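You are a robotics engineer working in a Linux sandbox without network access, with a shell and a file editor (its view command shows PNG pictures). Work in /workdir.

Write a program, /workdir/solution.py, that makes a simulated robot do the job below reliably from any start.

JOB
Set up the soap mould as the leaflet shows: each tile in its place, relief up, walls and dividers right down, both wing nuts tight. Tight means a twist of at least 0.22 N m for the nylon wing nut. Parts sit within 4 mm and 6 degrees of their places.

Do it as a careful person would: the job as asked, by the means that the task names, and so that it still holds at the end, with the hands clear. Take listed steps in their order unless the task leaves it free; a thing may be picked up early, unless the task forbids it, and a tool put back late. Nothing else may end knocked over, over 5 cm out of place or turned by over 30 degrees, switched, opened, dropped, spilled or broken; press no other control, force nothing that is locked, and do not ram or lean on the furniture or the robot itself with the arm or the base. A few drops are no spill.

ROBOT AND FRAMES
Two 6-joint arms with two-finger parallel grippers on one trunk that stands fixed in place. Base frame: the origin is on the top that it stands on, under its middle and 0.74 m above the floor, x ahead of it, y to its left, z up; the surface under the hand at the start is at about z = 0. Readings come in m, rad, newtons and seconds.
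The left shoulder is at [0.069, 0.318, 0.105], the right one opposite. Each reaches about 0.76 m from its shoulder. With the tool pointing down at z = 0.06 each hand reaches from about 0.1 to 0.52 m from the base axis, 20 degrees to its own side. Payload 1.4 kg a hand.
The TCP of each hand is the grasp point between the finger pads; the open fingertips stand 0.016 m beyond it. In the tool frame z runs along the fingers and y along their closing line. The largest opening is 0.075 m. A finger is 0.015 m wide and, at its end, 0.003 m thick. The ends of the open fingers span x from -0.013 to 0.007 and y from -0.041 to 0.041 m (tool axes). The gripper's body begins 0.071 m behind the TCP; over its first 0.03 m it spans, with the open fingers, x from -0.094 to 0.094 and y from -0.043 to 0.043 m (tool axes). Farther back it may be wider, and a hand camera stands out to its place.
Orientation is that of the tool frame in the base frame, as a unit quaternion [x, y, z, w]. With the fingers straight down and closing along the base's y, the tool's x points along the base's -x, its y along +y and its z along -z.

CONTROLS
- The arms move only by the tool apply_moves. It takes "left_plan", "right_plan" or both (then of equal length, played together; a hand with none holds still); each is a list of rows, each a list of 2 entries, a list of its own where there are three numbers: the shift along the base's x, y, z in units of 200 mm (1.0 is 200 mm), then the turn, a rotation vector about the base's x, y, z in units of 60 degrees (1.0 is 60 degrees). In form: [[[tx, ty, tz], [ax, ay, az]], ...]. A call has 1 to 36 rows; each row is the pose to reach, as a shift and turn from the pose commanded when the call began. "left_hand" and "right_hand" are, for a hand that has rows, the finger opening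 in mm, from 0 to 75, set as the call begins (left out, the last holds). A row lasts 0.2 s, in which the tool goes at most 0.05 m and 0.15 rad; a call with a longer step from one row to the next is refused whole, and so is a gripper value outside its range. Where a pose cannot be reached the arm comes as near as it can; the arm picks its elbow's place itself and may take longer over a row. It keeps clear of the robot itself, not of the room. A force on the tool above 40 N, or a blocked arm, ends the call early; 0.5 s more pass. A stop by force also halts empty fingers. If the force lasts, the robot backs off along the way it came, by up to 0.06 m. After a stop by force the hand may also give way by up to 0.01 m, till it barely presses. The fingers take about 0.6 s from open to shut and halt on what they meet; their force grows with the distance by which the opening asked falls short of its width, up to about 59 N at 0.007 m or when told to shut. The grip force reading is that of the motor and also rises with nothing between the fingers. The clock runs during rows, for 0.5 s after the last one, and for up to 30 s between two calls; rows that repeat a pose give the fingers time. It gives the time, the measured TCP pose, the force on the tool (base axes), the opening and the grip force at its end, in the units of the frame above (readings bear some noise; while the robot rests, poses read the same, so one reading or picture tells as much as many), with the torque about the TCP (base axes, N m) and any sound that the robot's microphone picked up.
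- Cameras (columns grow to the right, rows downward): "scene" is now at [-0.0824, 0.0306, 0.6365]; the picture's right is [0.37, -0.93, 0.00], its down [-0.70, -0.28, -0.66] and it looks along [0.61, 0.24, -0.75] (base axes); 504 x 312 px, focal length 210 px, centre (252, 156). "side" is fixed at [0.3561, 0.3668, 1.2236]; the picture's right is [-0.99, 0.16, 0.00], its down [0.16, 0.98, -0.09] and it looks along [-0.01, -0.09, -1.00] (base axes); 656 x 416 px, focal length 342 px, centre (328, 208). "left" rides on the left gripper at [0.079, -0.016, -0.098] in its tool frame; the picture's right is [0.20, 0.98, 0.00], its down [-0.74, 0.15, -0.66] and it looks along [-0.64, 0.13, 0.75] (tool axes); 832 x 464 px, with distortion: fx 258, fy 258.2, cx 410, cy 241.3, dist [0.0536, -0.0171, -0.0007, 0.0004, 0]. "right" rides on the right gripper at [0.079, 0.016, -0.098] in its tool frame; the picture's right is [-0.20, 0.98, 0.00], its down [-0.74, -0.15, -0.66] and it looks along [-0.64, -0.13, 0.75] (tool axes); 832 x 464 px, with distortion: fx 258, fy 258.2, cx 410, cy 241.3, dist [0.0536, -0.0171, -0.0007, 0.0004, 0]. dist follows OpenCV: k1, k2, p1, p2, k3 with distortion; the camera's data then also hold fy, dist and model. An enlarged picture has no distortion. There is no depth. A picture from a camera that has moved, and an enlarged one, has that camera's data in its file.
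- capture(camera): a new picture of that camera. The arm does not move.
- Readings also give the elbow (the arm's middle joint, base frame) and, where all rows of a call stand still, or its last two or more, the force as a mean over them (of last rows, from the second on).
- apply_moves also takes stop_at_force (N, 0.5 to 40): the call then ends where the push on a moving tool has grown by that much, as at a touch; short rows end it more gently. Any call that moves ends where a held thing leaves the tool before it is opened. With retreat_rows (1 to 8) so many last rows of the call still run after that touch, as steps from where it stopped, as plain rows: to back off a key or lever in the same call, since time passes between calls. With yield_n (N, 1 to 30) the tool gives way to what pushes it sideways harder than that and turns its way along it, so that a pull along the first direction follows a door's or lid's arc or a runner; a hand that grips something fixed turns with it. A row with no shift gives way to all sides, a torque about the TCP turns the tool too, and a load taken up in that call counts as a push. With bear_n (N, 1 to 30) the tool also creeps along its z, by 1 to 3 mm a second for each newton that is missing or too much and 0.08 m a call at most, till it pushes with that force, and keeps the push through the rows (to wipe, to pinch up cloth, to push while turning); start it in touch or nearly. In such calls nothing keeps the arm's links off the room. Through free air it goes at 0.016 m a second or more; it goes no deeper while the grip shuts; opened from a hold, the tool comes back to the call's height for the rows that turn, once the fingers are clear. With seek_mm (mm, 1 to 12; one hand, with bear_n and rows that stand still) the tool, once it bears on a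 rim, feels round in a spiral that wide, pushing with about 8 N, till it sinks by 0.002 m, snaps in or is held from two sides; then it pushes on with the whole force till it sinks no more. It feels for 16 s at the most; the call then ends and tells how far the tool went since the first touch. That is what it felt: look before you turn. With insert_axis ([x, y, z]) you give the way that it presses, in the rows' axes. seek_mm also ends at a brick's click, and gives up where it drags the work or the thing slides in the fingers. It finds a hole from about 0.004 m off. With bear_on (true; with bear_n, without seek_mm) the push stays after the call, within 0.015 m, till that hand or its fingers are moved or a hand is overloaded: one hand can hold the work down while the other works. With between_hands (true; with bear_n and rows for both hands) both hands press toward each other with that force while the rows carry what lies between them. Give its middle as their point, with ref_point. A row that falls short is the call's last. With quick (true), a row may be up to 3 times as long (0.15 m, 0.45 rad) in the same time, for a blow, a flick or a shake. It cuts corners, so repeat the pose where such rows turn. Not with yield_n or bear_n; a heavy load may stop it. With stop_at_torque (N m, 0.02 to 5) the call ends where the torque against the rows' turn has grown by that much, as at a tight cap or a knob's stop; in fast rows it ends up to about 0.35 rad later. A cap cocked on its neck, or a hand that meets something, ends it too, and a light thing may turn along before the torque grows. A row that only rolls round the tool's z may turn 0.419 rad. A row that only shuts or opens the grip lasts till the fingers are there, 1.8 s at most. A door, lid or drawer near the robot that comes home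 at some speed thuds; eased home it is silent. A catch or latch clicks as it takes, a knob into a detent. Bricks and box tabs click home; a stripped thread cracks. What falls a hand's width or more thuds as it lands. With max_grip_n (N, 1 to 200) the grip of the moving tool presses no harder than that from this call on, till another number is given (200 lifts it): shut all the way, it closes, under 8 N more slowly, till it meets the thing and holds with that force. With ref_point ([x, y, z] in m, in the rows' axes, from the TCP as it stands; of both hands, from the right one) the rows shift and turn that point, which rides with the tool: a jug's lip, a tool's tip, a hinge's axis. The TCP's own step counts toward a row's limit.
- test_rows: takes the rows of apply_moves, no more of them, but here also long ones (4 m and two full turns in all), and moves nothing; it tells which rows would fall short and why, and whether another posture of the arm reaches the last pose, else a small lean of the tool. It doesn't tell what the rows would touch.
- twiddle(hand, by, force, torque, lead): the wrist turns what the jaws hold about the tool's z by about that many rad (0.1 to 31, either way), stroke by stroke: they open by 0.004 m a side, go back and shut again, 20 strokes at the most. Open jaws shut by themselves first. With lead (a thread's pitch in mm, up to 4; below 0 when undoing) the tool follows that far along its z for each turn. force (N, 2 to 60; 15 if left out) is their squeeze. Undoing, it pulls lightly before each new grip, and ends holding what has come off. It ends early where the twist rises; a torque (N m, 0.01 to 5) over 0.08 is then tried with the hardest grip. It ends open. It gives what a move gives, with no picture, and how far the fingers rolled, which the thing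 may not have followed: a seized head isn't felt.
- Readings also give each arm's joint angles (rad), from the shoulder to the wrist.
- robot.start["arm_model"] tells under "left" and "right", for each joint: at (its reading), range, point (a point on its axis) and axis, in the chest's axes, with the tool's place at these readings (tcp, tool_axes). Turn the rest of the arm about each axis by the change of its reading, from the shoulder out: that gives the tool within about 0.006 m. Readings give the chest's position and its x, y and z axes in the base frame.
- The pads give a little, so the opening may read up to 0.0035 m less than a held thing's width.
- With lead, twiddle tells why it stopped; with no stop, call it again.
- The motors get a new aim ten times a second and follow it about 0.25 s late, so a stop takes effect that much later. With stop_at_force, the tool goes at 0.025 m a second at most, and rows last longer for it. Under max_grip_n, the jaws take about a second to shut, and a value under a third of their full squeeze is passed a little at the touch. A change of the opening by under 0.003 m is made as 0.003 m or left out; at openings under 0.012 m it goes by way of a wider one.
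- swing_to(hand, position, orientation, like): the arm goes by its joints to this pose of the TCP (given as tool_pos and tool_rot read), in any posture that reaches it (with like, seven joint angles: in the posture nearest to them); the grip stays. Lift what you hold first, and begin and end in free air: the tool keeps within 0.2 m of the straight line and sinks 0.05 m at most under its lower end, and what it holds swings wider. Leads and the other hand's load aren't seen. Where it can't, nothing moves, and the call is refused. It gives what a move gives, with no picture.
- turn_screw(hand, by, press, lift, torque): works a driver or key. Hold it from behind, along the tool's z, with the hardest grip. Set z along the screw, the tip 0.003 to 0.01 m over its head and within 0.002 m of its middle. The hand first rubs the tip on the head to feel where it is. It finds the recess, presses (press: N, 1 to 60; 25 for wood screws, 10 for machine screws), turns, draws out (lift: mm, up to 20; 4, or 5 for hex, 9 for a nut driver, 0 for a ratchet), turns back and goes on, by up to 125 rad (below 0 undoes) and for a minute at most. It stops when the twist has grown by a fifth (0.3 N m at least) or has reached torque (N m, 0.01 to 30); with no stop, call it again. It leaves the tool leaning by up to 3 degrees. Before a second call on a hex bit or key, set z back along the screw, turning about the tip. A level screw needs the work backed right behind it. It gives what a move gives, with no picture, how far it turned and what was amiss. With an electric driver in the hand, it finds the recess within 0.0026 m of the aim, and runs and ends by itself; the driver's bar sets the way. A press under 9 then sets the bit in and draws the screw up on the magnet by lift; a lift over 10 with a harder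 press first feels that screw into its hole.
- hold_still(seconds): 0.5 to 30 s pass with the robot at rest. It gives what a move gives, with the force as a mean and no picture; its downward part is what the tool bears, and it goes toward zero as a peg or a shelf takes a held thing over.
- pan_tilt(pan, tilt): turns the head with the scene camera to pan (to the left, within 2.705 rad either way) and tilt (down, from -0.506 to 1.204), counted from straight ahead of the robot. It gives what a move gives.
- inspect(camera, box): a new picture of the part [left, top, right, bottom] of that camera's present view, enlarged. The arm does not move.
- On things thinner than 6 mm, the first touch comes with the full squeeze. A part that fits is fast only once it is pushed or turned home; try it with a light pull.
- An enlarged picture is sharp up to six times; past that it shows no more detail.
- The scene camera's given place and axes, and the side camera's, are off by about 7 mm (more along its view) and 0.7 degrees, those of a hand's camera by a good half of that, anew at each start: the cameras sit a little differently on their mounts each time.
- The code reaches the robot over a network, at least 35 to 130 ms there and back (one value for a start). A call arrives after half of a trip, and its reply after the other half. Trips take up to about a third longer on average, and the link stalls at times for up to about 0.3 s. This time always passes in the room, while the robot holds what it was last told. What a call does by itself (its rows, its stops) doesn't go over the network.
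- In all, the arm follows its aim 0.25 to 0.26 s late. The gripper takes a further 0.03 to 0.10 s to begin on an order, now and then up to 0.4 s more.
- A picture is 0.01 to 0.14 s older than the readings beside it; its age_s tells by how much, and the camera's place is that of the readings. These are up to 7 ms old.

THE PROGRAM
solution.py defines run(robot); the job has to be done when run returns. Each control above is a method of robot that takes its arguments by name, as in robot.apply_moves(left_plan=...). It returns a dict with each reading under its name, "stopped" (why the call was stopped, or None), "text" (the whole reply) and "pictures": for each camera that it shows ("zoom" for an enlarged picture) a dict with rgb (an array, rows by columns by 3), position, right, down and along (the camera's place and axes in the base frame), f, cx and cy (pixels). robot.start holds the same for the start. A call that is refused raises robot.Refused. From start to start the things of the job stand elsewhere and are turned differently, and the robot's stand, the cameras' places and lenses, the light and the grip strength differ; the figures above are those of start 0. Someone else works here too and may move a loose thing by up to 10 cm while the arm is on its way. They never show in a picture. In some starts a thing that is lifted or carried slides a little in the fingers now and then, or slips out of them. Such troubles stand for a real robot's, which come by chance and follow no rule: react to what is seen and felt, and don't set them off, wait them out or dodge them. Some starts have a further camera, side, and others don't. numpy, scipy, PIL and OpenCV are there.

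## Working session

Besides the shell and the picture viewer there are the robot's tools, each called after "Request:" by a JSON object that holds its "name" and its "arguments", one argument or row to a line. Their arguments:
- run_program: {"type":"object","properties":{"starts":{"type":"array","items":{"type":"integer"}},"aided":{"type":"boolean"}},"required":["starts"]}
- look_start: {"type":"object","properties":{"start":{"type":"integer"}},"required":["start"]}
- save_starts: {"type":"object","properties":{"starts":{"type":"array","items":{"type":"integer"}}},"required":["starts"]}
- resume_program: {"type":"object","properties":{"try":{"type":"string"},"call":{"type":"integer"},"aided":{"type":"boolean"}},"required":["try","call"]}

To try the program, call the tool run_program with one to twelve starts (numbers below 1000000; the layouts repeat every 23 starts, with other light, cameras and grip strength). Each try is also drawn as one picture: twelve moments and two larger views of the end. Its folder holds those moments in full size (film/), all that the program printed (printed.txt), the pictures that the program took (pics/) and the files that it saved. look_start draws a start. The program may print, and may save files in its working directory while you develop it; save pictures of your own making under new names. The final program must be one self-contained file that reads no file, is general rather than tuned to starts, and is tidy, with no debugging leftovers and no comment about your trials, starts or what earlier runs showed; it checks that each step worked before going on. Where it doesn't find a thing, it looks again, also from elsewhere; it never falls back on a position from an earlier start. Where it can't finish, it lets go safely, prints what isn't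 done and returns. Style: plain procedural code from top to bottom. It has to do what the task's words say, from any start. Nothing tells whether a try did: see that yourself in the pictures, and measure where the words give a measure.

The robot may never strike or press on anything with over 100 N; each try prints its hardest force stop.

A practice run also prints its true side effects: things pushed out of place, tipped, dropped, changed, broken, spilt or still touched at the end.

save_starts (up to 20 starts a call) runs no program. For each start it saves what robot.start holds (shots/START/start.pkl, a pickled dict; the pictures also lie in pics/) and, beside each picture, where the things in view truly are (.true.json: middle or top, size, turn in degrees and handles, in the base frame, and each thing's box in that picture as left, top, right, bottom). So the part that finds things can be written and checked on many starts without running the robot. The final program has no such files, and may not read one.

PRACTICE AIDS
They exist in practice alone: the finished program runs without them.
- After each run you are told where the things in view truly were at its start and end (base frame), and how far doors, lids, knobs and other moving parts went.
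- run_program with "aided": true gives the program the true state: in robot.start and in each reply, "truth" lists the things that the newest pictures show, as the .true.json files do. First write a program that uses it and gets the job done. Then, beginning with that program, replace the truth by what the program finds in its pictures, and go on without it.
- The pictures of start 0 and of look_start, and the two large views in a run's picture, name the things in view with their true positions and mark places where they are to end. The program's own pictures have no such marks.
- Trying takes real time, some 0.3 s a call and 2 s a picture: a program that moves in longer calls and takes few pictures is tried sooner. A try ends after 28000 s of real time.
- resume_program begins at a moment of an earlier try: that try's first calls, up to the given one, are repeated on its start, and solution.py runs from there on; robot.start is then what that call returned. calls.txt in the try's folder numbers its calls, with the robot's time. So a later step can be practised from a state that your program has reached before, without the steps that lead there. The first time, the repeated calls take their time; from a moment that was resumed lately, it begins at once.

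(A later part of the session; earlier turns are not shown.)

```bash
cd /workdir; cat src/1_geometry.py src/2_shapes.py
```

```text
"""Sets up the soap mould: tiles, side walls, end blocks, dividers, cleats and wing nuts, in the leaflet's order.

Parts are found by fitting their edges to the camera pictures. Part sizes are written in mm, all else is in m and rad.
"""
import cv2
import numpy as np
from scipy.optimize import least_squares
from scipy.spatial import ConvexHull
from scipy.spatial.transform import Rotation


# ---------------------------------------------------------------- poses

def rot(vector):
    return Rotation.from_rotvec(np.array(vector, float)).as_matrix()


def rotvec(R):
    return Rotation.from_matrix(np.array(R)).as_rotvec()


def about(axis, angle):
    angle, i, j = np.asarray(angle, float), (axis + 1) % 3, (axis + 2) % 3
    R = np.zeros(angle.shape + (3, 3))
    R[..., axis, axis] = 1
    R[..., i, i] = R[..., j, j] = np.cos(angle)
    R[..., j, i], R[..., i, j] = np.sin(angle), -np.sin(angle)
    return R


def rx(angle):
    return about(0, angle)


def ry(angle):
    return about(1, angle)


def rz(angle):
    return about(2, angle)


def pose(R=np.eye(3), p=(0, 0, 0)):
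    p = np.asarray(p, float)
    T = np.zeros(np.broadcast_shapes(R.shape[:-2], p.shape[:-1]) + (4, 4))
    T[..., :3, :3], T[..., :3, 3], T[..., 3, 3] = R, p, 1
    return T


def shift(x, y, z):
    return pose(p=(x, y, z))


def inv(T):
    return np.linalg.inv(T)


def apply(T, points):
    return np.asarray(points, float) @ T[:3, :3].T + T[:3, 3]


def nudged(T, d):
    return pose(rot(d[3:]) @ T[:3, :3], T[:3, 3] + d[:3])


def offset(A, B):
    """The shift and turn that take pose B to pose A."""
    return np.r_[A[:3, 3] - B[:3, 3], rotvec(A[:3, :3] @ B[:3, :3].T)]


def turned(T, R, centre):
    return pose(R, centre - R @ centre) @ T


def norm(v):
    return np.linalg.norm(v, axis=-1)


# ---------------------------------------------------------------- the arms

SIDE = {"left": 1.0, "right": -1.0}
ARMS = list(SIDE)
DOWN = np.diag([-1.0, 1.0, -1.0])
Q_LOW = np.array([-2.583, -1.536, 0.035, -1.536, 0.035, -2.059])
Q_HIGH = np.array([3.019, 2.059, 3.054, 1.536, 3.107, 2.059])
Q_REST = np.array([-0.2, -0.6, 1.4, 0.9, np.pi / 2, 0.0])
SHOULDER, UPPER, FORE, FORE_BEND, WRIST = 0.1048, 0.264, np.hypot(0.245, 0.06), np.arctan2(0.06, 0.245), 0.074
TCP_FROM_WRIST = np.array([0.044, 0.0, 0.1662])


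def arm_foot(arm):
    return np.array([0.06, 0.3 * SIDE[arm], 0.0])


def forward(arm, q):
    """Tool poses for joint angles (the last axis of q)."""
    q, s = np.moveaxis(np.asarray(q, float), -1, 0), -SIDE[arm]
    a1, a2, a3 = q[1], q[1] + q[2] - FORE_BEND, q[1] + q[2] + q[3]
    r = 0.02 + UPPER * np.sin(a1) + FORE * np.sin(a2) + WRIST * np.sin(a3)
    z = SHOULDER + UPPER * np.cos(a1) + FORE * np.cos(a2) + WRIST * np.cos(a3)
    R = rz(s * q[0]) @ ry(a3 - np.pi) @ rx(-s * (q[4] - np.pi / 2)) @ rz(-s * q[5]) @ DOWN
    return pose(R, arm_foot(arm) + np.stack([r * np.cos(q[0]), s * r * np.sin(q[0]), z], -1) + R @ TCP_FROM_WRIST)


def links(arm, q):
    """The frames of the upper arm, the forearm and the wrist, each at the link's inner end with z along it."""
    upper = pose(rz(-SIDE[arm] * q[..., 0]), arm_foot(arm)) @ pose(ry(q[..., 1]), (0.02, 0, SHOULDER))
    fore = upper @ pose(ry(q[..., 2] - FORE_BEND), (0, 0, UPPER))
    return upper, fore, fore @ pose(ry(q[..., 3] + FORE_BEND), (0, 0, FORE))


def inverse(arm, T):
    """Elbow-up joint angles for tool poses, and how far (rad) each stays inside the arm's reach."""
    s = -SIDE[arm]
    wrist = T[..., :3, 3] - T[..., :3, :3] @ TCP_FROM_WRIST - arm_foot(arm)
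    yaw = np.arctan2(wrist[..., 1], wrist[..., 0])
    M = rz(-yaw) @ T[..., :3, :3] @ DOWN
    a3 = np.pi + np.arctan2(M[..., 0, 2], M[..., 2, 2])
    r = np.hypot(wrist[..., 0], wrist[..., 1]) - 0.02 - WRIST * np.sin(a3)
    z = wrist[..., 2] - SHOULDER - WRIST * np.cos(a3)
    cosine = (r * r + z * z - UPPER ** 2 - FORE ** 2) / (2 * UPPER * FORE)
    bend = np.arccos(np.clip(cosine, -1, 0.99))
    a1 = np.arctan2(r, z) - np.arctan2(FORE * np.sin(bend), UPPER + FORE * np.cos(bend))
    q = np.stack([s * yaw, a1, bend + FORE_BEND, a3 - a1 - bend - FORE_BEND,
                  np.pi / 2 + s * np.arcsin(np.clip(M[..., 1, 2], -1, 1)), -s * np.arctan2(M[..., 1, 0], M[..., 1, 1])], -1)
    return q, np.minimum((0.97 - cosine) * 1.5, (r - 0.06) * 5)


def sag(q):
    """How far the joints give under the arm's own weight."""
    none = 0 * q[..., 0]
    return 0.008 * np.stack([none, np.sin(q[..., 1]), none, np.sin(q[..., 1:4].sum(-1)), np.cos(q[..., 4]), none], -1)


def joints_for(job, arm, T):
    """The joint readings that truly bring the tool to the poses T, and their least margin to a limit."""
    q, margin = inverse(arm, inv(job["stand"][arm]) @ T)
    q = q - sag(q) - job["joint_error"][arm]
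    return q, np.minimum(margin, np.minimum(q - Q_LOW, Q_HIGH - q).min(-1))


def tool_for(job, arm, q):
    q = q + job["joint_error"][arm]
    return job["stand"][arm] @ forward(arm, q + sag(q))


# ---------------------------------------------------------------- shapes, made of convex solids

COLOURS = {"table": (150, 126, 95), "red": (150, 86, 66), "pine": (200, 163, 106), "white": (225, 228, 228),
           "pink": (228, 125, 175), "yellow": (235, 188, 45), "green": (62, 155, 80), "steel": (165, 168, 172),
           "hole": (45, 30, 20), "black": (48, 47, 48), "room": (150, 150, 150), "unknown": (128, 128, 128)}
MATERIALS = list(COLOURS)
ALBEDO = np.array(list(COLOURS.values()), float)


def cuboid(x0, x1, y0, y1, z0, z1):
    return [(x, y, z) for x in (x0, x1) for y in (y0, y1) for z in (z0, z1)]


def bevelled(x0, x1, y0, y1, z0, z1):
    (x0, x1), (y0, y1) = sorted((x0, x1)), sorted((y0, y1))
    return cuboid(x0, x1, y0, y1, z0, z1 - 3) + cuboid(x0 + 1.5, x1 - 1.5, y0 + 1.5, y1 - 1.5, z1, z1)[::2]


def ring(x, z, radius, n=12):
    return [(x + radius * np.cos(a), radius * np.sin(a), z) for a in np.arange(n) * 2 * np.pi / n]


def bore(top, radius):
    return "hole", ring(0, top - 1, radius) + ring(0, top + 0.05, radius)


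def shape(solids):
    """Packs (material, corners in mm) pairs into planes for ray casting, boxes and points along the edges."""
    planes, points, tangents = [], [], []
    for _, corners in solids:
        corners = np.array(corners, float) / 1000
        faces = ConvexHull(corners).equations
        faces = faces[np.unique(np.round(faces, 5) + 0.0, axis=0, return_index=True)[1]]
        on = (np.abs(corners @ faces[:, :3].T + faces[:, 3]) < 2e-6).astype(int)
        for i, j in zip(*np.nonzero(np.triu(on @ on.T >= 2, 1))):
            n = max(int(norm(corners[j] - corners[i]) / 0.001), 1)
            points.append(corners[i] + (np.arange(n)[:, None] + 0.5) / n * (corners[j] - corners[i]))
            tangents.append(np.tile((corners[j] - corners[i]) / n, (n, 1)))
        planes.append(faces)
    boxes = np.array([[np.min(corners, 0), np.max(corners, 0)] for _, corners in solids]) / 1000
    return {"planes": planes, "material": [MATERIALS.index(m) for m, _ in solids], "points": np.vstack(points),
            "tangents": np.vstack(tangents), "boxes": boxes, "box": np.array([boxes[:, 0].min(0), boxes[:, 1].max(0)])}


FLOOR, STUD_X, STUD_TOP, GROOVE_X = 18, 122.8, 94, 36.5


def base_solids():
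    solids = [("red", cuboid(-152, 152, -78, 78, 6, FLOOR)), ("unknown", cuboid(-152, 152, -78, 78, 0, 6))]
    for k in (-1, 1):
        x = k * STUD_X
        solids += [("red", bevelled(-152, 152, k * 78, k * 66.3, FLOOR, FLOOR + 9)),
                   ("red", bevelled(k * 152, k * 140.6, -66.3, 66.3, FLOOR, FLOOR + 9)),
                   ("steel", ring(x, 79, 3) + ring(x, STUD_TOP - 1, 3) + ring(x, STUD_TOP, 2)),
                   ("unknown", ring(x, FLOOR, 3, 6) + ring(x, 79, 3, 6))]
        solids += [("pine", bevelled(x - 22, x + 22, k * 16.5, k * 36.5, FLOOR, FLOOR + 6)) for x in (-73, 0, 73)]
    return solids


def between_grooves(half_length, half_groove):
    a, b = GROOVE_X - half_groove, GROOVE_X + half_groove
    return [(-half_length, -b), (-a, a), (b, half_length)]


def finger_solids(k):
    def section(z, back, thickness):
        return [(x, k * y, z) for x in (back, 7.5) for y in (0.3, thickness + 0.3)]
    return [section(16, -5, 2.8) + section(-12.7, -27.6, 7.8), section(-12.7, -27.6, 7.8) + section(-60, -48, 27.6)]


WING = [(6.5, 1), (12.5, 3), (19, 12), (19, 19), (15.5, 21), (5, 10)]
SHAPES = {
    "base": shape(base_solids()),
    "leaf": shape([("green", cuboid(-33.5, 33.5, -23.5, 23.5, 0, 12.3))]),
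    "sun": shape([("yellow", cuboid(-33.5, 33.5, -23.5, 23.5, 0, 12.3))]),
    "flower": shape([("pink", cuboid(-33.5, 33.5, -23.5, 23.5, 0, 12.3))]),
    "wall": shape([("pine", cuboid(-140, 140, -2, 7, 0, 50))]
                  + [("pine", cuboid(a, b, -7, -2, 0, 50)) for a, b in between_grooves(140, 2.9)]
                  + [("hole", cuboid(x - 2.9, x + 2.9, -6.7, -2, 0.5, 49.5)) for x in (-GROOVE_X, GROOVE_X)]),
    "block": shape([("pine", cuboid(-10, 15, -51, 51, 0, 50)), bore(50, 3.75), ("hole", cuboid(-14.7, -10, -2.9, 2.9, 0.5, 49.5))]
                   + [("pine", cuboid(-15, -10, k * 2.9, k * 51, 0, 50)) for k in (-1, 1)]),
    "long divider": shape([("white", cuboid(-111.5, 111.5, -2, 2, 0, 25))]
                          + [("white", cuboid(a, b, -2, 2, 25, 50)) for a, b in between_grooves(111.5, 2.7)]),
    "short divider": shape([("white", cuboid(-55.5, 55.5, -2, 2, 25, 50))]
                           + [("white", cuboid(k * 2.7, k * 55.5, -2, 2, 0, 25)) for k in (-1, 1)]),
    "cleat": shape([("red", cuboid(-15, 15, -78, 78, 10, 24)), bore(24, 3.85)]
                   + [("red", cuboid(-15, 15, k * 68, k * 78, 0, 10)) for k in (-1, 1)]),
    "nut": shape([("black", ring(0, 0, 7) + ring(0, 10.5, 7))]
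                 + [("black", [(k * x, y, z) for x, z in WING for y in (-1.9, 1.9)]) for k in (-1, 1)]),
}
TILES = ("leaf", "sun", "flower")
FINGERS = {k: shape(list(zip(("black", "unknown"), finger_solids(k)))) for k in (-1, 1)}
FINGER_MASKS = {k: shape([("unknown", [(x + np.sign(x) * 1.2, y + k * (1 if abs(y) > 1 else -1), z + 1.2) for x, y, z in corners])
                          for corners in finger_solids(k)]) for k in (-1, 1)}
HAND_MASK = shape([("unknown", cuboid(-82, 12, -68, 68, -110, -56)), ("unknown", cuboid(-88, 0, -45, 45, -270, -110)),
                   ("unknown", cuboid(60, 105, -38, 38, -125, -78)), ("unknown", cuboid(0, 65, -22, 22, -150, -105))])
LINK_MASK = shape([("unknown", cuboid(-58, 58, -48, 48, -45, 300))])
WRIST_MASK = shape([("unknown", cuboid(-92, 35, -36, 36, 35, 108))])
RACKS = {kind: shape([("table", cuboid(-half, half, -28, 28, -5, 15))]) for kind, half in (("long divider", 116), ("short divider", 60))}


def place_on_base(x, y, z, yaw):
    return pose(rz(yaw), np.array([x, y, z]) / 1000)


# The leaflet's steps. Each lists (kind, pose on the base); the tile pattern looks the same from either long side.
STEPS = [
    [(kind, place_on_base(k * x, k * 26.5, FLOOR, 0)) for k in (-1, 1) for x, kind in zip((-73, 0, 73), TILES)],
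    [("wall", place_on_base(0, 59, FLOOR, 0)), ("wall", place_on_base(0, -59, FLOOR, np.pi))],
    [("block", place_on_base(STUD_X, 0, FLOOR, 0)), ("block", place_on_base(-STUD_X, 0, FLOOR, np.pi))],
    [("long divider", place_on_base(0, 0, FLOOR, 0))],
    [("short divider", place_on_base(k * GROOVE_X, 0, FLOOR, np.pi / 2)) for k in (-1, 1)],
    [("cleat", place_on_base(k * STUD_X, 0, FLOOR + 40, 0)) for k in (-1, 1)],
    [("nut", place_on_base(k * STUD_X, 0, FLOOR + 64, 0)) for k in (-1, 1)],
]

# The heights over its seat at which a part meets an edge of the mould and may catch.
CATCHES = {**dict.fromkeys(TILES, (0.006,)), "wall": (0.013, 0.008), "block": (0.076, 0.05, 0.013), "long divider": (0.05, 0.013),
           "short divider": (0.05, 0.025, 0.013), "cleat": (0.026, 0.01), "nut": (0.012,)}
ENTRY = {kind: heights[0] for kind, heights in CATCHES.items()}


def middle(kind):
    return SHAPES[kind]["box"].mean(0)


def alike(kind):
    """The turns that leave a part looking the same."""
    half_turn = ry(np.pi) if kind == "wall" else rx(np.pi) if kind == "block" else rz(np.pi)
    return [np.eye(4), turned(np.eye(4), half_turn, middle(kind))]


def resting(kind, R, x=0.0, y=0.0):
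    """The pose of a part that is turned by R and lies on the bench with its middle over x, y."""
    centre = R @ middle(kind)
    return pose(R, [x - centre[0], y - centre[1], -(SHAPES[kind]["points"] @ R[2]).min()])


def rest_turns(kind):
    """The ways in which a part can lie on the bench, the usual one first."""
    if kind == "nut":
        return [rx(np.pi / 2) @ rz(0.26), rx(np.pi / 2) @ rz(-0.26), np.eye(3)]
    over = {"wall": [rx(np.pi / 2), rx(-np.pi / 2)], "block": [ry(np.pi / 2), ry(-np.pi / 2)], "cleat": [ry(np.pi / 2), ry(np.pi)],
            "long divider": [rx(np.pi / 2)], "short divider": [rx(np.pi / 2)], "base": []}
    return [np.eye(3)] + over.get(kind, [rx(np.pi)])


def levelled(kind, T):
    """The nearest pose in which the part rests on the bench, and how far (m, at its ends) T is from that."""
    ups = np.array([(R @ turn[:3, :3])[2] for R in rest_turns(kind) for turn in alike(kind)])
    up = T[:3, :3] @ ups[np.argmax(ups @ T[2, :3])]
    flat = resting(kind, rot(np.cross(up, [0, 0, 1]) / np.sinc(np.arccos(min(up[2], 1)) / np.pi)) @ T[:3, :3], *apply(T, middle(kind))[:2])
    return flat, apart(kind, T, flat)


def corners_of(box):
    return np.array(cuboid(*box.T.ravel()))


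def apart(kind, A, B):
    """The farthest that a corner of a part lies from where it would be in another pose."""
    corners = corners_of(SHAPES[kind]["box"])
    return norm(apply(A, corners) - apply(B, corners)).max()



def nearest_alike(kind, goal, T):
    return min((goal @ turn for turn in alike(kind)), key=lambda A: apart(kind, A, T))
```

```bash
cd /workdir; cat src/3_vision.py
```

```text
# ---------------------------------------------------------------- fitting shapes to pictures

OPPONENT = np.array([[0.33, 0.33, 0.33], [2.5, -2.5, 0.0], [0.0, 2.0, -2.0]], np.float32)


def opponent(rgb):
    """Brightness, red against green and green against blue, on a log scale."""
    return np.log(rgb + 10).astype(np.float32) @ OPPONENT.T


def camera_pose(picture):
    R = np.array([picture["right"], picture["down"], picture["along"]]).T
    return pose(Rotation.from_matrix(R).as_matrix(), picture["position"])


def make_view(picture, body, mount):
    """A picture whose camera sits at mount on the named body."""
    return {"rgb": cv2.GaussianBlur(picture["rgb"].astype(np.float32), (0, 0), 0.6), "f": picture["f"],
            "centre": np.array([picture["cx"], picture["cy"]]) - 0.5, "size": np.array(picture["rgb"].shape[1::-1]),
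            "body": body, "mount": mount, "reported": camera_pose(picture)}


def project(view, points):
    return view["centre"] + view["f"] * points[..., :2] / np.maximum(points[..., 2:], 1e-3)


def rays_of(view, camera, uv):
    return np.c_[(uv - view["centre"]) / view["f"], np.ones(len(uv))] @ camera[:3, :3].T


def sample(image, uv):
    flat = uv.reshape(-1, 2).astype(np.float32)
    padded = np.vstack([flat, np.zeros((1024 - len(flat) % 1024, 2), np.float32)]).reshape(-1, 1024, 2)
    out = cv2.remap(image, padded, None, cv2.INTER_LINEAR, borderMode=cv2.BORDER_REPLICATE)
    return out.reshape(-1, *image.shape[2:])[:len(flat)].reshape(uv.shape[:-1] + image.shape[2:])


def cast(origin, rays, placed):
    """The first hit of each ray: its depth, material and surface normal. placed holds (name, shape, pose)."""
    depth = np.where(rays[:, 2] < -1e-6, -origin[2] / np.minimum(rays[:, 2], -1e-6), 9.0)
    material = np.where(depth < 2, MATERIALS.index("table"), MATERIALS.index("room"))
    normal = np.tile([0.0, 0.0, 1.0], (len(rays), 1))
    depth = depth * 1.1 + 0.01
    for _, solid, T in placed:
        o, d = (origin - T[:3, 3]) @ T[:3, :3], rays @ T[:3, :3] + 1e-12
        a, b = (solid["box"][0] - 1e-4 - o) / d, (solid["box"][1] + 1e-4 - o) / d
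        near = np.nonzero(np.maximum(np.minimum(a, b).max(1), 0) < np.maximum(a, b).min(1))[0]
        for faces, m in zip(solid["planes"], solid["material"] if len(near) else []):
            slope = faces[:, :3] @ d[near].T + 1e-15
            t = -(faces[:, :3] @ o + faces[:, 3])[:, None] / slope
            t_in = np.where(slope < 0, t, -9)
            enter = t_in.max(0)
            hit = (enter < np.where(slope > 0, t, 9).min(0)) & (enter > 0) & (enter < depth[near])
            k = near[hit]
            depth[k], material[k], normal[k] = enter[hit], m, faces[t_in[:, hit].argmax(0), :3] @ T[:3, :3].T
    return depth, material, normal


def visible_edges(view, scene, poses, wanted, spacing):
    """Edge points of the wanted bodies that show in a view, each with the colour step expected across it.

    scene holds (name of a body, shape, the shape's pose on that body)."""
    camera, scene = poses[view["body"]] @ view["mount"], scene + view.get("only here", [])
    placed = [(name, solid, poses[name] @ local) for name, solid, local in scene]
    found = [np.zeros((0, 9))]
    for k, (name, solid, T) in enumerate(placed):
        if name in wanted and set(solid["material"]) != {MATERIALS.index("unknown")}:
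            M = inv(camera) @ T
            points = apply(M, solid["points"])
            uv = project(view, points)
            step = project(view, points + solid["tangents"] @ M[:3, :3].T) - uv
            length = norm(step) + 1e-9
            keep = np.nonzero((points[:, 2] > 0.02) & (uv > 4).all(1) & (uv < view["size"] - 5).all(1))[0]
            keep = keep[np.diff(np.floor(np.cumsum(length[keep]) / spacing), prepend=0) > 0]
            found.append(np.c_[np.full(len(keep), k), apply(scene[k][2], solid["points"][keep]), uv[keep],
                               step[keep, ::-1] * [1, -1] / length[keep, None], points[keep, 2]])
    found = np.vstack(found)
    found = found[cast(camera[:3, 3], rays_of(view, camera, found[:, 4:6]), placed)[0] > found[:, 8] - 0.0008]
    uv, across, n = found[:, 4:6], found[:, 6:8], len(found)
    depth, material, normal = cast(camera[:3, 3], rays_of(view, camera, np.vstack([uv - across, uv + across])), placed)
    up = normal[:, 2]
    colour = opponent(ALBEDO[material] * (0.52 + 0.48 * up * np.abs(up).clip(0.5) * np.where(up > 0, 1, 0.4))[:, None])
    change, known = colour[n:] - colour[:n], material != MATERIALS.index("unknown")
    black = material == MATERIALS.index("black")
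    keep = (norm(change) > 0.2) & known[:n] & known[n:] & ~(black[:n] & black[n:])
    keep &= np.minimum(depth[:n], depth[n:]) > found[:, 8] - 0.012
    found = found[keep]
    return {"body": np.array([scene[int(k)][0] for k in found[:, 0]], str), "point": found[:, 1:4],
            "uv": found[:, 4:6], "across": found[:, 6:8], "change": change[keep]}


def edge_candidates(view, edges, reach):
    """Up to three places along each edge's normal where the picture changes in the expected way, and how well."""
    t = np.arange(-int(reach) - 3, int(reach) + 4)
    across = edges["across"]
    line = edges["uv"][:, None] + t[None, :, None] * across[:, None]
    profile = sum(sample(view["rgb"], line + k * (across[:, None, ::-1] * [1, -1])) for k in (-1.5, 0, 1.5)) / 3
    colour = opponent(profile)
    step = colour[:, 4:] - colour[:, :-4] + colour[:, 3:-1] - colour[:, 1:-3]
    size = norm(edges["change"])[:, None]
    agree = np.einsum("ntc,nc->nt", step, edges["change"] / size)
    quality = np.clip(agree / 1.8 / np.minimum(size, 0.9), 0, 1) * np.clip(1.5 * agree / (norm(step) + 1e-6), 0, 1)
    by_shade_alone = norm(edges["change"][:, 1:])[:, None] < 0.35
    quality = np.maximum(quality, by_shade_alone * np.clip(norm(step) - 0.15, 0, 0.25))
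    slope = norm(profile[:, 3:-1] - profile[:, 1:-3])
    a, b, c = slope[:, :-2], slope[:, 1:-1], slope[:, 2:]
    quality = np.where((b >= a) & (b > c) & (b > 4) & (quality[:, 1:-1] > 0.12), quality[:, 1:-1], 0)
    at = t[3:-3] + 0.5 * (a - c) / np.minimum(a - 2 * b + c, -1e-6) + (edges["uv"] * across).sum(1, keepdims=True)
    best = np.argsort(-quality, axis=1)[:, :3]
    return np.take_along_axis(at, best, 1), np.take_along_axis(quality, best, 1)


def edge_points(edges, poses):
    world = np.zeros_like(edges["point"])
    for name in set(edges["body"]):
        k = edges["body"] == name
        world[k] = apply(poses[name], edges["point"][k])
    return world


def edge_residuals(view, edges, poses, free, width):
    """Each edge point's gap (pixels) to its best candidate, its weight, and how the free bodies change the gap."""
    camera = poses[view["body"]] @ view["mount"]
    world, across = edge_points(edges, poses), edges["across"]
    points = apply(inv(camera), world)
    gaps = (project(view, points) * across).sum(1, keepdims=True) - edges["at"]
    merit = edges["quality"] * np.clip(1 - (gaps / width) ** 2, 0, 1) ** 2
    best = merit.argmax(1)[:, None]
    push = view["f"] / points[:, 2:] * np.c_[across, -(across * points[:, :2]).sum(1) / points[:, 2]] @ camera[:3, :3].T
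    J = np.zeros((len(gaps), 6 * len(free)))
    for i, name in enumerate(free):
        sign = (edges["body"] == name) - float(view["body"] == name)
        k = np.nonzero(sign)[0]
        J[k, 6 * i:6 * i + 6] = sign[k, None] * np.c_[push[k], np.cross(world[k] - poses[name][:3, 3], push[k])]
    return np.take_along_axis(gaps, best, 1)[:, 0], np.take_along_axis(merit, best, 1)[:, 0], J


def prior(body, parent, nominal, mm, degrees, pivot=None):
    """Says that a body lies at nominal in its parent's frame, give or take a shift and a turn about the pivot."""
    sigma = np.r_[np.broadcast_to(mm, 3) / 1000, np.radians(np.broadcast_to(degrees, 3))]
    return {"body": body, "parent": parent, "nominal": nominal, "sigma": sigma, "pivot": nominal[:3, 3] if pivot is None else pivot}


def lever(arm_of_lever):
    """Takes a shift and turn to the shift and turn of a point that lies so far off."""
    L = np.eye(6)
    L[:3, 3:] = np.cross(arm_of_lever, np.eye(3))
    return L


def prior_terms(priors, poses, free):
    H, g = 1e-6 * np.eye(6 * len(free)), np.zeros(6 * len(free))
    for p in priors:
        T, P = poses[p["body"]], poses[p["parent"]] if p["parent"] else np.eye(4)
        A = np.kron(np.eye(2), P[:3, :3].T) / p["sigma"][:, None] @ lever(P[:3, :3] @ (p["pivot"] - p["nominal"][:3, 3]))
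        J = np.zeros((6, 6 * len(free)))
        J[:, 6 * free.index(p["body"]):][:, :6] = A
        if p["parent"] in free:
            J[:, 6 * free.index(p["parent"]):][:, :6] = -A @ lever(T[:3, 3] - P[:3, 3])
        H += J.T @ J
        g += J.T @ A @ offset(T, P @ p["nominal"])
    return H, g


def fit(views, scene, poses, priors, wanted, reaches=(8, 4, 3), spacing=5.0):
    """Moves the bodies that have a prior till the wanted edges meet the pictures' edges.

    Gives the poses, each wanted body's share of edge points found and their number, and each moved body's covariance."""
    poses, free = dict(poses), [p["body"] for p in priors]
    for reach in reaches:
        seen = [(view, visible_edges(view, scene, poses, wanted, spacing)) for view in views]
        seen = [(view, edges) for view, edges in seen if len(edges["uv"])]
        for view, edges in seen:
            edges["at"], edges["quality"] = edge_candidates(view, edges, reach)
        for width in np.linspace(1.6, 0.6, 4) * reach:
            H, g = prior_terms(priors, poses, free)
            for view, edges in seen:
                gap, weight, J = edge_residuals(view, edges, poses, free, width)
                weight = weight / max(width / 2.5, 1) ** 2
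                H += J.T @ (J * weight[:, None])
                g += J.T @ (gap * weight)
            for name, d in zip(free, -np.linalg.solve(H, g).reshape(-1, 6)):
                poses[name] = nudged(poses[name], d)
    found, count = dict.fromkeys(wanted, 0), dict.fromkeys(wanted, 0)
    for view, edges in seen:
        gap, weight, _ = edge_residuals(view, edges, poses, [], 2.5)
        for name, good in zip(edges["body"], (weight > 0.1) & (np.abs(gap) < 1.3)):
            found[name], count[name] = found[name] + good, count[name] + 1
    covariance = np.linalg.inv(H)
    return {"poses": poses, "share": {name: found[name] / (count[name] + 3) for name in wanted}, "count": count,
            "covariance": {name: covariance[6 * i:6 * i + 6, 6 * i:6 * i + 6] for i, name in enumerate(free)}}


def gradient_maps(view, blur):
    if ("maps", blur) not in view:
        scale = max(blur / 1.5, 1)
        colour = opponent(cv2.resize(view["rgb"], None, fx=1 / scale, fy=1 / scale, interpolation=cv2.INTER_AREA))
        g = np.stack([cv2.Sobel(colour, cv2.CV_32F, 1, 0), cv2.Sobel(colour, cv2.CV_32F, 0, 1)]) / 4
        g /= np.sqrt((g ** 2).sum((0, 3), keepdims=True) + 0.25 ** 2)
        view["maps", blur] = [cv2.GaussianBlur(half, (0, 0), min(blur / scale, 1.2)) for half in g], scale
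    return view["maps", blur]


def search(views, scene, poses, moved, wanted, mm, degrees, frame=None):
    """A coarse search: moves some bodies together, by about so much in the given frame, to where the edges fit best."""
    rng = np.random.default_rng(0)
    frame = pose(p=poses[moved[0]][:3, 3]) if frame is None else frame
    axes, centre = frame[:3, :3], frame[:3, 3]
    spread = np.r_[np.broadcast_to(mm, 3) / 1000, np.radians(np.broadcast_to(degrees, 3))]
    seen = []
    for view in views:
        edges = visible_edges(view, scene, poses, wanted, 6.0)
        k = np.nonzero(np.isin(edges["body"], moved) != (view["body"] in moved))[0]
        k = rng.permutation(k)[:260 // len(views)]
        if len(k):
            way = edges["change"][k] / norm(edges["change"][k])[:, None]
            seen.append((view, edge_points(edges, poses)[k] - centre, edges["across"][k], way))
    if not seen:
        return dict(poses)

    def places(d, view, points):
        R, moves = rot(d[:, 3:] @ axes.T), d[:, None, :3] @ axes.T
        camera = poses[view["body"]] @ view["mount"]
        points = (points - moves) @ R if view["body"] in moved else points @ R.transpose(0, 2, 1) + moves
        return project(view, (points + centre - camera[:3, 3]) @ camera[:3, :3])

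    d = np.vstack([np.zeros(6), rng.normal(size=(1200, 6)) * spread])
    stray = max(np.median(norm(places(d[:50], view, points) - places(d[:1], view, points))) for view, points, _, _ in seen)
    for blur in [b for b in (12, 8, 5, 3) if b < stray / 2.2] + [2, 1.5]:
        score = -0.004 * ((d / (spread + 1e-9)) ** 2).sum(1) * sum(len(points) for _, points, _, _ in seen)
        for view, points, across, way in seen:
            (gx, gy), scale = gradient_maps(view, blur)
            uv = places(d, view, points)
            at = (uv + 0.5) / scale - 0.5
            answer = ((sample(gx, at) * across[:, :1] + sample(gy, at) * across[:, 1:]) * way).sum(2)
            score += (np.maximum(answer, -0.05) * ((uv > 0) & (uv < view["size"])).all(2)).sum(1)
        best = d[np.argsort(-score)[:20]]
        step = spread * min(0.45, blur / stray) * rng.uniform(0.3, 1.3, (600, 1))
        d = np.vstack([best, np.repeat(best, 30, 0) + rng.normal(size=(600, 6)) * step])
    M = pose(p=axes @ best[0, :3]) @ turned(np.eye(4), rot(axes @ best[0, 3:]), centre)
    return {name: M @ T if name in moved else T for name, T in poses.items()}
```

```bash
cd /workdir; cat src/4_planning.py src/5_motion.py
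```

```text
# ---------------------------------------------------------------- keeping clear of things

def grid(xs, ys, zs, radius):
    return np.array([(x, y, z, radius) for x in xs for y in ys for z in zs], float) / 1000


def finger_balls():
    """Balls (x, y, z, radius) that cover a finger; y counts outward from its pad."""
    balls = []
    for z in (15.5, 13, 10, 7, 4, 1, -2.5, -6, -10):
        back, thickness = -5 - 0.79 * (16 - z), 3.1 + 0.174 * (16 - z)
        balls.append(grid(np.linspace(back + 0.5, 7, int((7 - back) / 5) + 2), (0.8, thickness - 0.5), [z], 0.5))
    for z, back, thickness in ((-16, -30, 9), (-23, -34, 12), (-31, -40, 15), (-39, -48, 19), (-47, -58, 23), (-55, -72, 27)):
        balls.append(grid(np.linspace(back + 3, 5, int((7 - back) / 9) + 2), (3.5, thickness - 3), [z], 4.5))
    return np.vstack(balls)


FINGER_BALLS = finger_balls()
PALM_BALLS = np.vstack([grid(np.linspace(-80, -6, 5), np.linspace(-42, 42, 5), [-80], 17),
                        grid([-44], [0], (-120, -160, -200, -240), 50), grid((15, 35, 55), (-8, 8), [-122], 16)])
FOREARM_BALLS, WRIST_BALLS = grid([0], [0], (0, 70, 130, 190, 252), 48), grid((-58, -30, 0), [0], [74], 36)


def hand_balls(arm, opening):
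    camera = grid([83], [-16 * SIDE[arm]], [-103], 25)
    return np.vstack([(FINGER_BALLS + [0, opening / 2, 0, 0]) * [1, k, 1, 1] for k in (-1, 1)] + [PALM_BALLS, camera])


def part_balls(kind, in_hand):
    low, high = SHAPES[kind]["box"] * 1000
    balls = grid(*[np.linspace(a, b, int((b - a) / 12) + 2) for a, b in zip(low, high)], 0)
    balls[:, :3] = apply(in_hand, balls[:, :3])
    return balls


def block_at(T, box):
    """An obstacle: the box (low corner, high corner) in the frame T."""
    box = np.asarray(box, float)
    T, half = T @ pose(p=box.mean(0)), (box[1] - box[0]) / 2
    extent = np.abs(T[:3, :3]) @ half
    return T, half, T[:3, 3] - extent, T[:3, 3] + extent


ROBOT_BLOCKS = ([block_at(pose(), [[-0.15, -0.045, 0], [0.02, 0.045, 0.7]]), block_at(pose(), [[-0.05, -0.055, 0], [0.055, 0.055, 0.04]])]
                + [block_at(pose(p=arm_foot(arm)), box) for arm in ARMS
                   for box in ([[-0.05, -0.05, 0], [0.06, 0.05, 0.15]], [[-0.04, -0.1, 0], [0.04, 0.1, 0.022]])])


BENCH, CELL = np.array([[0.03, -0.72], [0.78, 0.92]]), 0.004
UNSEEN = block_at(pose(), [[0.12, -1, 0], [1, 1, 0.085]])


def free_of_clutter(clutter, xy):
    """How far each point lies from the bench's edges and from the things on it that are not part of the job."""
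    return sample(clutter, (xy - BENCH[0])[..., ::-1] / CELL)


def obstacles(job, without=()):
    blocks = ROBOT_BLOCKS + job["walls"] + [block_at(T, solid["box"]) for solid, T in job["racks"]] + [UNSEEN] * (not job["calibrated"])
    for name, T in job["poses"].items():
        if name not in without:
            solid = SHAPES[job["kind"][name]]
            blocks = blocks + [block_at(T, box) for box in (solid["boxes"] if name == "base" else [solid["box"]])]
    return {"blocks": blocks, "clutter": job["clutter"]}


def clearance(poses, balls, around, most=0.04, bench=True):
    """For each pose, the least gap between the balls that it carries and the bench or the obstacles."""
    points = balls[:, :3] @ poses[:, :3, :3].transpose(0, 2, 1) + poses[:, None, :3, 3]
    radius, height = np.broadcast_to(balls[:, 3], points.shape[:2]), points[..., 2]
    gap = np.minimum((height - radius).min(1), most) if bench else np.full(len(poses), most)
    if "clutter" in around:
        beside = free_of_clutter(around["clutter"], points[..., :2]) + 0.3 * np.maximum(height - 0.08, 0)
        gap = np.minimum(gap, (np.maximum(beside, height - 0.32) - radius).min(1))
    low, high = (points - radius[..., None]).min(1) - most, (points + radius[..., None]).max(1) + most
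    for T, half, block_low, block_high in around.get("blocks", []):
        near = np.nonzero((low < block_high).all(1) & (high > block_low).all(1))[0]
        if len(near):
            out = np.abs((points[near] - T[:3, 3]) @ T[:3, :3]) - half
            gap[near] = np.minimum(gap[near], (norm(np.maximum(out, 0)) + np.minimum(out.max(2), 0) - radius[near]).min(1))
    return gap


def room_for_arm(job, arm, q, around):
    _, fore, wrist = (job["stand"][arm] @ T for T in links(arm, q + job["joint_error"][arm]))
    return np.minimum(clearance(fore, FOREARM_BALLS, around), clearance(wrist, WRIST_BALLS, around))


def route(job, arm, start, end, balls, around):
    """A list of joint angles from start to end that goes up, across and down again, and the room along it."""
    def rise(q, height):
        T = tool_for(job, arm, q)
        steps = np.arange(0.01, height - T[2, 3], 0.01)
        higher = joints_for(job, arm, pose(p=np.outer(steps, [0, 0, 1])) @ T)[0]
        return np.vstack([q, np.clip(higher, Q_LOW + 0.02, Q_HIGH - 0.02)])

    def across(a, b):
        return np.linspace(a, b, int(np.abs(b - a).max() / 0.035) + 2)

    best = None
    for height, drawn_in in ((0, 0), (0.07, 0), (0.11, 0), (0.15, 0), (0.19, 0), (0.24, 0), (0.19, 0.5), (0.24, 0.5), (0.3, 0), (0.3, 0.9)):
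        up, down = rise(start, height), rise(end, height)[::-1]
        corners = [up[-1], down[0]]
        if drawn_in:
            corners[1:1] = [q + drawn_in * np.array([0, 1, 1, 0, 0, 0]) * ([0, -0.5, 1.9, 0, 0, 0] - q) for q in corners]
        path = np.vstack([up] + [across(a, b) for a, b in zip(corners, corners[1:])] + [down])
        tools = tool_for(job, arm, path)
        room = np.minimum(clearance(tools, balls, around), room_for_arm(job, arm, path, around))
        gone = np.r_[0, np.cumsum(norm(np.diff(tools[:, :3, 3], axis=0)) + 0.1 * norm(np.diff(path[:, 3:], axis=0)))]
        wanted = np.minimum(0.02, np.minimum(room[0] - 0.002 + 0.2 * gone, room[-1] - 0.002 + 0.2 * (gone[-1] - gone)))
        lack = (wanted - room).max()
        if best is None or lack < best[0] - 0.001:
            best = lack, path, room
        if lack <= 0.001:
            break
    return best[1:]


# ---------------------------------------------------------------- grasps

def grasps_across(kind, axis, box, anchors, angles, least_area):
    """Tool poses in a part's frame that close along axis on the box (mm), the fingertips at the anchors."""
    box, found = np.array(box, float).reshape(3, 2).T / 1000, []
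    pad = np.array([(x, 0, z) for z in np.arange(15, -20, -2.0) for x in np.arange(6.5, -5 - 0.79 * (16 - z), -2.0)]) / 1000
    closing, first = np.eye(3)[axis], np.eye(3)[2 if axis < 2 else 0]
    for sign in (-1, 1):
        for angle in angles:
            along = rot(closing * angle) @ -first
            R = np.c_[np.cross(sign * closing, along), sign * closing, along]
            for anchor in anchors(along):
                T = pose(R, np.array(anchor) / 1000 - R @ [0.001, 0, 0.016])
                touch = apply(T, pad)
                touch = touch[((touch >= box[0]) & (touch <= box[1])).all(1)]
                if len(touch) * 4 >= least_area:
                    lever = touch.mean(0) - middle(kind)
                    lever[2] *= 0.3
                    span = max(SHAPES[kind]["box"][1] - SHAPES[kind]["box"][0])
                    cost = 100 / min(len(touch) * 4, 330) + (norm(lever) / (0.012 + 0.12 * span)) ** 2
                    found.append((T, box[1, axis] - box[0, axis], cost + 1.5 * (box[1, axis] - box[0, axis] > 0.06)))
    return found


def grasp_table(kind):
    def at(xs, ys, zs):
        return lambda along: [(x, y, z) for x in xs for y in ys for z in zs]

    def on_wings(along):
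        (y, z), (way_y, way_z) = np.abs(along[1:]), np.sign(along[1:])
        if z > 0.88:
            return [[0, 0, 15.5] + 7.5 * along]
        return [(0, way_y * (6.3 - 6.2 * z), 15.5 + way_z * 6.2 * y * min(1, 2 * z))]

    angles = np.radians(np.arange(0, 360, 7.5 if kind == "nut" else 10))
    if kind in TILES:
        box = (-33.5, 33.5, -23.5, 23.5, 0, 13)
        ways = [(1, box, at((-18, 0, 18), [0], (3.8, 6.5, 9.2)), 70), (0, box, at([0], (-10, 0, 10), (3.8, 6.5, 9.2)), 70)]
    elif kind == "wall":
        ways = [(1, (-140, 140, -7, 7, 0, 50), at((-85, -60, -18, 0, 18, 60, 85), [0], [25]), 150)]
    elif kind == "block":
        ways = [(0, (-15, 15, -51, 51, 0, 50), at([0], (-30, -15, 0, 15, 30), (18, 25, 32)), 150)]
    elif kind == "long divider":
        ways = [(1, (-111.5, 111.5, -2, 2, 0, 50), at((-70, -12, 0, 12, 70), [0], (18, 25, 32)), 150)]
    elif kind == "short divider":
        ways = [(1, (-55.5, 55.5, -2, 2, 0, 50), at((-36, -28, -20, -12, 12, 20, 28, 36), [0], (18, 27, 34)), 150)]
    elif kind == "cleat":
        ways = [(0, (-15, 15, -78, 78, 10, 24), at([0], (-60, -40, -20, 0, 20, 40, 60), (13, 16, 19)), 90)]
    else:
        ways = [(0, (-19, 19, -7, 7, 10, 21), on_wings, 20)]
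    found = [g for axis, box, anchors, area in ways for g in grasps_across(kind, axis, box, anchors, angles, area)]
    tools, widths, costs = (np.array(column) for column in zip(*found))
    body = np.vstack([PALM_BALLS] + [hand_balls(arm, 0)[-1:] for arm in ARMS])
    free = clearance(tools, body, {"blocks": [block_at(pose(), SHAPES[kind]["box"])]}, bench=False) > 0.001
    return {"tool": tools[free], "width": widths[free], "cost": costs[free]}


GRASPS = {kind: grasp_table(kind) for kind in ENTRY}
BACK_OFF = shift(0, 0, -0.045)


def room_for_hand(arm, tools, width, around):
    """The least gap that the hand, open by width, keeps on its way in to each tool pose."""
    return np.min([clearance(tools @ shift(0, 0, -back), hand_balls(arm, width), around, 0.012, False) for back in (0, 0.02, 0.045)], 0)


def jaws_for(arm, T, width, around):
    """How wide to open around a part: about halfway to its neighbours."""
    return min(width + np.clip(room_for_hand(arm, T[None], width, around)[0] * 1.5, 0.003, 0.018), 0.075)


def reach_cost(job, arm, tools, lift):
    """What it costs an arm to work at these tool poses and above them; infinite where it cannot."""
    margin = np.min([joints_for(job, arm, T)[1] for T in (tools, shift(0, 0, lift) @ tools, tools @ shift(0, 0, -0.025))], 0)
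    lean = np.arccos(np.clip(-tools[..., 2, 2], -1, 1))
    return np.where((margin > 0.025) & (lean < 1.1), 0.1 / np.clip(margin + 0.02, 0.01, 0.3) + (lean / 0.6) ** 2, np.inf)


def lies_flat(kind, T):
    return kind == "nut" and abs(T[2, 2]) < 0.5


def as_gripped(kind, T):
    """The pose that a part's grasps go by. A lying nut has one wing on the bench; the hand follows that slope only a little."""
    if not lies_flat(kind, T):
        return T
    roll = np.arctan(T[2, 0] / T[2, 1])
    return pose(T[:3, :3] @ rz(-0.7 * roll), np.r_[T[:2, 3], 0.0075 + 0.007 * abs(roll)])


def grasp_costs(job, name, T, around, seat=False, only=None):
    """The cost of each grasp (arms by grasps) for taking or leaving a part at the pose T."""
    kind = job["kind"][name]
    table = GRASPS[kind]
    tools = as_gripped(kind, T) @ table["tool"]
    costs = np.array([reach_cost(job, arm, tools, ENTRY[kind] + 0.008 if seat else 0.025) for arm in ARMS]) + table["cost"] / 2
    if kind == "nut" and seat:
        costs[:, table["tool"][:, 2, 2] > -0.98] = np.inf
    if only is not None:
        costs[~only] = np.inf
    for row, arm in zip(costs, ARMS):
        for width in np.unique(table["width"][np.isfinite(row)]):
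            k = np.nonzero(np.isfinite(row) & (table["width"] == width))[0]
            room, over_bench = room_for_hand(arm, tools[k], width, around), clearance(tools[k], hand_balls(arm, width), {}, 0.004)
            room = np.minimum(room, room_for_arm(job, arm, joints_for(job, arm, tools[k])[0], around) - 0.006)
            cramped = (1 if seat else 3) * (1 - room / 0.012) ** 2 + 0.4 * (1 - over_bench / 0.004) ** 2
            row[k] += np.where(np.minimum(room, over_bench) > 0.0002, cramped, np.inf)
    return costs


def spots_for(job, name, around):
    """Free places on the bench where a part can be put down: pairs of its pose when let go and its pose at rest."""
    kind = job["kind"][name]
    rests = [(np.eye(3), np.eye(3))]
    if kind == "nut":
        rests = [(rx(a), np.eye(3)) for a in np.radians([-15, 0, 15])] + [(rx(k * np.pi / 2),) * 2 for k in (1,)]
    places = [(x, y) for x in np.arange(0.14, 0.53, 0.035) for y in np.arange(-0.36, 0.5, 0.04)]
    shifts, spots = pose(p=np.c_[places, np.zeros(len(places))]), []
    balls = part_balls(kind, pose())
    for yaw in np.arange(12) * np.pi / 6:
        for held, rest in rests:
            held, rest = (shifts @ resting(kind, rz(yaw) @ R) for R in (held, rest))
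            room = clearance(rest, balls, around, bench=False)
            spots += [(held[k], rest[k], 2 * (1 - room[k] / 0.04) ** 2) for k in np.nonzero(room > 0.014)[0]]
    spots = [spots[k] for k in np.random.default_rng(0).permutation(len(spots))[:900]]
    return [np.array(column) for column in zip(*spots)]


def seat_poses(job, kind, seat):
    turns = [pose(rz(a)) for a in np.arange(12) * np.pi / 6] if kind == "nut" else alike(kind)
    return [job["poses"]["base"] @ seat @ turn for turn in turns]


def seat_costs(job, name, seat, around):
    goals = seat_poses(job, job["kind"][name], seat)
    return goals, np.array([grasp_costs(job, name, goal, around, seat=True) for goal in goals])


def plan_by_way_of_bench(job, name, taking, leaving, around):
    """The first of several moves that bring a part to its seat with new grips in between, or None."""
    kind = job["kind"][name]
    table = GRASPS[kind]
    spots = spots_for(job, name, around)
    if not spots:
        return None
    held, rest, cramped = spots
    useful = [np.argsort(np.where(np.isfinite(row), row, 99))[:min(np.isfinite(row).sum(), 25)] for row in np.vstack([taking, leaving])]
    for more in (0, 100):
        k = np.unique(np.concatenate(useful + [np.argsort(table["cost"] + np.random.default_rng(0).random(len(table["cost"])))[:more * 2]]))
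        put, take = [], []
        for costs, poses in ((put, held), (take, rest)):
            tools = np.array([as_gripped(kind, T) for T in poses])[:, None] @ table["tool"][k]
            over_bench = {}
            for n, T in enumerate(poses):
                key = tuple(np.round(T[2], 4))
                if key not in over_bench:
                    over_bench[key] = clearance(tools[n], hand_balls("left", 0.05), {}) > 0.0002
            clear = np.array([over_bench[tuple(np.round(T[2], 4))] for T in poses])
            costs += [np.where(clear, reach_cost(job, arm, tools, 0.025) + table["cost"][k] / 2, np.inf) for arm in ARMS]
        put, take = np.stack(put, 1), np.stack(take, 1)
        to_go = leaving[:, k]
        for hops in range(2, 5 if more else 3):
            onward = take + to_go
            total = (taking[:, k] + put).min((1, 2)) + onward.min((1, 2)) + cramped
            best = None
            for n in np.argsort(total)[:40]:
                if not np.isfinite(total[n]) or (best and best["cost"] < total[n] + 1.0):
                    break
                only = np.zeros(taking.shape, bool)
                only[:, k] = np.isfinite(onward[n])
                after = (grasp_costs(job, name, rest[n], around, only=only)[:, k] + to_go).min()
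                first = taking + grasp_costs(job, name, held[n], around, only=np.isfinite(taking))
                cost = first.min() + after + cramped[n]
                if np.isfinite(cost) and (not best or cost < best["cost"]):
                    a, g = np.unravel_index(first.argmin(), first.shape)
                    best = {"name": name, "arm": ARMS[a], "grasp": g, "goal": held[n], "rest": rest[n], "seat": None, "cost": cost, "hops": hops}
            if best:
                return best
            to_go = (put + (onward.min((1, 2)) + cramped)[:, None, None]).min(0)
    return None


def plan_move(job, names, seats):
    """The best next move for one of the named parts toward one of the seats (kind, pose on the base), or None."""
    options, known = [], {}
    for name in names:
        around = obstacles(job, [name])
        taking = grasp_costs(job, name, job["poses"][name], around)
        for n, (kind, seat) in enumerate(seats):
            if kind == job["kind"][name]:
                if n not in known:
                    known[n] = seat_costs(job, name, seat, around)
                goals, leaving = known[n]
                total = taking + leaving
                k, a, g = np.unravel_index(total.argmin(), total.shape)
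                plan = {"name": name, "arm": ARMS[a], "grasp": g, "goal": goals[k], "rest": goals[k], "seat": n, "cost": total.min(), "hops": 1}
                options.append((plan, taking, leaving.min(0), around))
    options.sort(key=lambda option: (option[0]["cost"], option[1].min() + option[2].min()))
    if options and options[0][0]["cost"] < 9:
        return options[0][0]
    for plan, taking, leaving, around in options:
        if np.isfinite(taking.min() + leaving.min()):
            detour = plan_by_way_of_bench(job, plan["name"], taking, leaving, around)
            if detour and detour["cost"] / 2 + 2 < plan["cost"]:
                return detour
            if np.isfinite(plan["cost"]):
                return plan
    return None


# ---------------------------------------------------------------- moving

class Setback(Exception):
    """A step did not work; the message says what was seen or felt."""


def note(job, reply):
    job["now"].update(reply)
    return reply


def read_pose(job, arm):
    return pose(Rotation.from_quat(job["now"][arm + "_tool_rot"]).as_matrix(), job["now"][arm + "_tool_pos"])


def joints(job, arm):
    return inverse(arm, read_pose(job, arm))[0]


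def tool(job, arm):
    return tool_for(job, arm, joints(job, arm))


def opening(job, arm):
    return job["now"][arm + "_opening"]


def aim(job, arm):
    """Where the tool was last told to go."""
    return tool_for(job, arm, job["command"][arm])


def play(job, arm, path, jaws=None, **options):
    """Sends the arm through a list of joint angles, a row each. Gives the reason if it was stopped."""
    path = [job["command"][arm]] + [np.clip(q, Q_LOW + 0.005, Q_HIGH - 0.005) for q in path]
    rows = [path[0]]
    for a, b in zip(path, path[1:]):
        d = offset(forward(arm, b), forward(arm, a))
        rows += list(np.linspace(a, b, int(max(norm(d[:3]) / 0.044, norm(d[3:]) / 0.135)) + 2)[1:])
    if jaws is not None:
        options[arm + "_hand"] = float(np.clip(jaws * 1000, 0, 75))
    for first in range(0, len(rows) - 1, 36):
        poses = forward(arm, rows[first:first + 37])
        plan = [(offset(T, poses[0]) / np.repeat([0.2, np.pi / 3], 3)).reshape(2, 3).tolist() for T in poses[1:]]
        stopped = note(job, job["robot"].apply_moves(**{arm + "_plan": plan}, **options))["stopped"]
        job["command"][arm] = joints(job, arm) if stopped else rows[first + len(plan)]
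        if stopped or "bear_n" in options:
            job["adrift"].add(arm)
        if stopped:
            return stopped
    return None


def line(start, end, step):
    d = offset(end, start)
    n = int(max(norm(d[:3]), 0.2 * norm(d[3:])) / step - 1e-6) + 1
    return [nudged(start, d * k / n) for k in range(1, n + 1)]


def glide(job, arm, targets, step=0.015, **options):
    """Moves the tool along straight lines through the targets."""
    corners = [aim(job, arm)] + list(targets)
    poses = [T for a, b in zip(corners, corners[1:]) for T in line(a, b, step)]
    return play(job, arm, joints_for(job, arm, np.array(poses))[0], **options)


def set_jaws(job, arm, width, force=200):
    play(job, arm, [job["command"][arm]], jaws=width, max_grip_n=force)


def lag(job, arm):
    """How far the aim lies beyond the tool, which weight and friction hold back."""
    limit = np.repeat([0.016, 0.08], 3)
    return np.clip(offset(aim(job, arm), tool(job, arm)), -limit, limit)


def reach(job, arm, target, **options):
    return glide(job, arm, [nudged(target, lag(job, arm))], **options)


def move_by(job, arm, x=0.0, y=0.0, z=0.0, **options):
    return glide(job, arm, [shift(x, y, z) @ aim(job, arm)], **options)


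def line_up(job, arm, target, points, within, way=(0, 0, -1), trim=None):
    """Comes at the target along way, again and again, till the points that ride with the tool land within so much."""
    trim, way = lag(job, arm) if trim is None else trim, np.array(way, float)
    for n in range(9):
        near = nudged(target, trim)
        stopped = glide(job, arm, [pose(p=-0.009 * way) @ near, near], step=0.006)
        if stopped:
            raise Setback(f"the {arm} hand was stopped while lining up: {stopped}")
        error = offset(target, tool(job, arm))
        misses = error[:3] + np.cross(error[3:], points - target[:3, 3])
        if norm(np.cross(misses, way)).max() < within * (1 + 0.12 * n) and abs(error[:3] @ way) < 0.003:
            break
        trim = trim + error * (0.8 if n < 2 else 0.5)
    job["unloaded"] = job["now"][arm + "_force"][2]


def bearing_force(job, arm):
    """How much harder the tool is pushed up than when it last hung free."""
    return job["now"][arm + "_force"][2] - job["unloaded"]


def lower(job, arm, target, press=4.0):
    """Lowers the tool to the target, pressing lightly where it hangs back. Gives how far above it ends."""
    for n in range(6):
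        error = offset(target, tool(job, arm))
        if n and (error[2] > -0.001 or bearing_force(job, arm) > press or lag(job, arm)[2] < -0.0155):
            break
        down = max(error[2] - 0.0005, -0.004) if n else error[2]
        if glide(job, arm, [nudged(aim(job, arm), np.r_[error[:2] / 2, down, error[3:] / 2])], step=0.005, stop_at_force=20):
            break
    return tool(job, arm)[2, 3] - target[2, 3]


def ease_off(job, arm):
    glide(job, arm, [shift(0, 0, 0.001) @ tool(job, arm)])


def carried_balls(job, arm):
    balls, held = hand_balls(arm, opening(job, arm)), job["held"]
    return np.vstack([balls, part_balls(job["kind"][held["name"]], held["in_hand"])]) if held and held["arm"] == arm else balls


def travel(job, arm, q, jaws=None):
    """Takes the arm to the joint angles q, over and around what is on the bench."""
    other = ARMS[1 - ARMS.index(arm)]
    if other in job["out"] and np.abs(q - Q_REST).max() > 0.01:
        rest(job, other)
    job["out"].add(arm)
    job["joint_error"][arm] = job["calibration"][arm]
    around = obstacles(job, [job["held"]["name"]] if job["held"] else [])
    path, room = route(job, arm, job["command"][arm], q, carried_balls(job, arm), around)
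    tools = tool_for(job, arm, path)
    turn = np.abs(np.diff(path, axis=0)).max(1)
    gone = np.maximum(norm(np.diff(tools[:, :3, 3], axis=0)), 0.3 * turn) / np.clip(room[1:], 0.012, 0.036)
    time = np.r_[0, np.cumsum(gone + 1e-6)]
    rows = np.array([np.interp(np.linspace(0, time[-1], int(time[-1]) + 2)[1:], time, angles) for angles in path.T]).T
    stopped = play(job, arm, list(rows) + [q], jaws=jaws)
    if stopped:
        raise Setback(f"the {arm} arm was stopped on its way: {stopped}")
    if arm in job["adrift"] and room[-1] > 0.008:
        T = forward(arm, q)
        try:
            note(job, job["robot"].swing_to(hand=arm, position=T[:3, 3].tolist(), orientation=Rotation.from_matrix(T[:3, :3]).as_quat().tolist(),
                                            like=np.insert(q, 2, 0).tolist()))
            job["adrift"].discard(arm)
        except job["robot"].Refused:
            pass


def travel_to(job, arm, T, jaws=None):
    job["joint_error"][arm] = job["calibration"][arm]
    travel(job, arm, np.clip(joints_for(job, arm, T)[0], Q_LOW + 0.01, Q_HIGH - 0.01), jaws)


def rest(job, arm):
    if arm in job["out"]:
        travel(job, arm, Q_REST)
        job["out"].discard(arm)
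```

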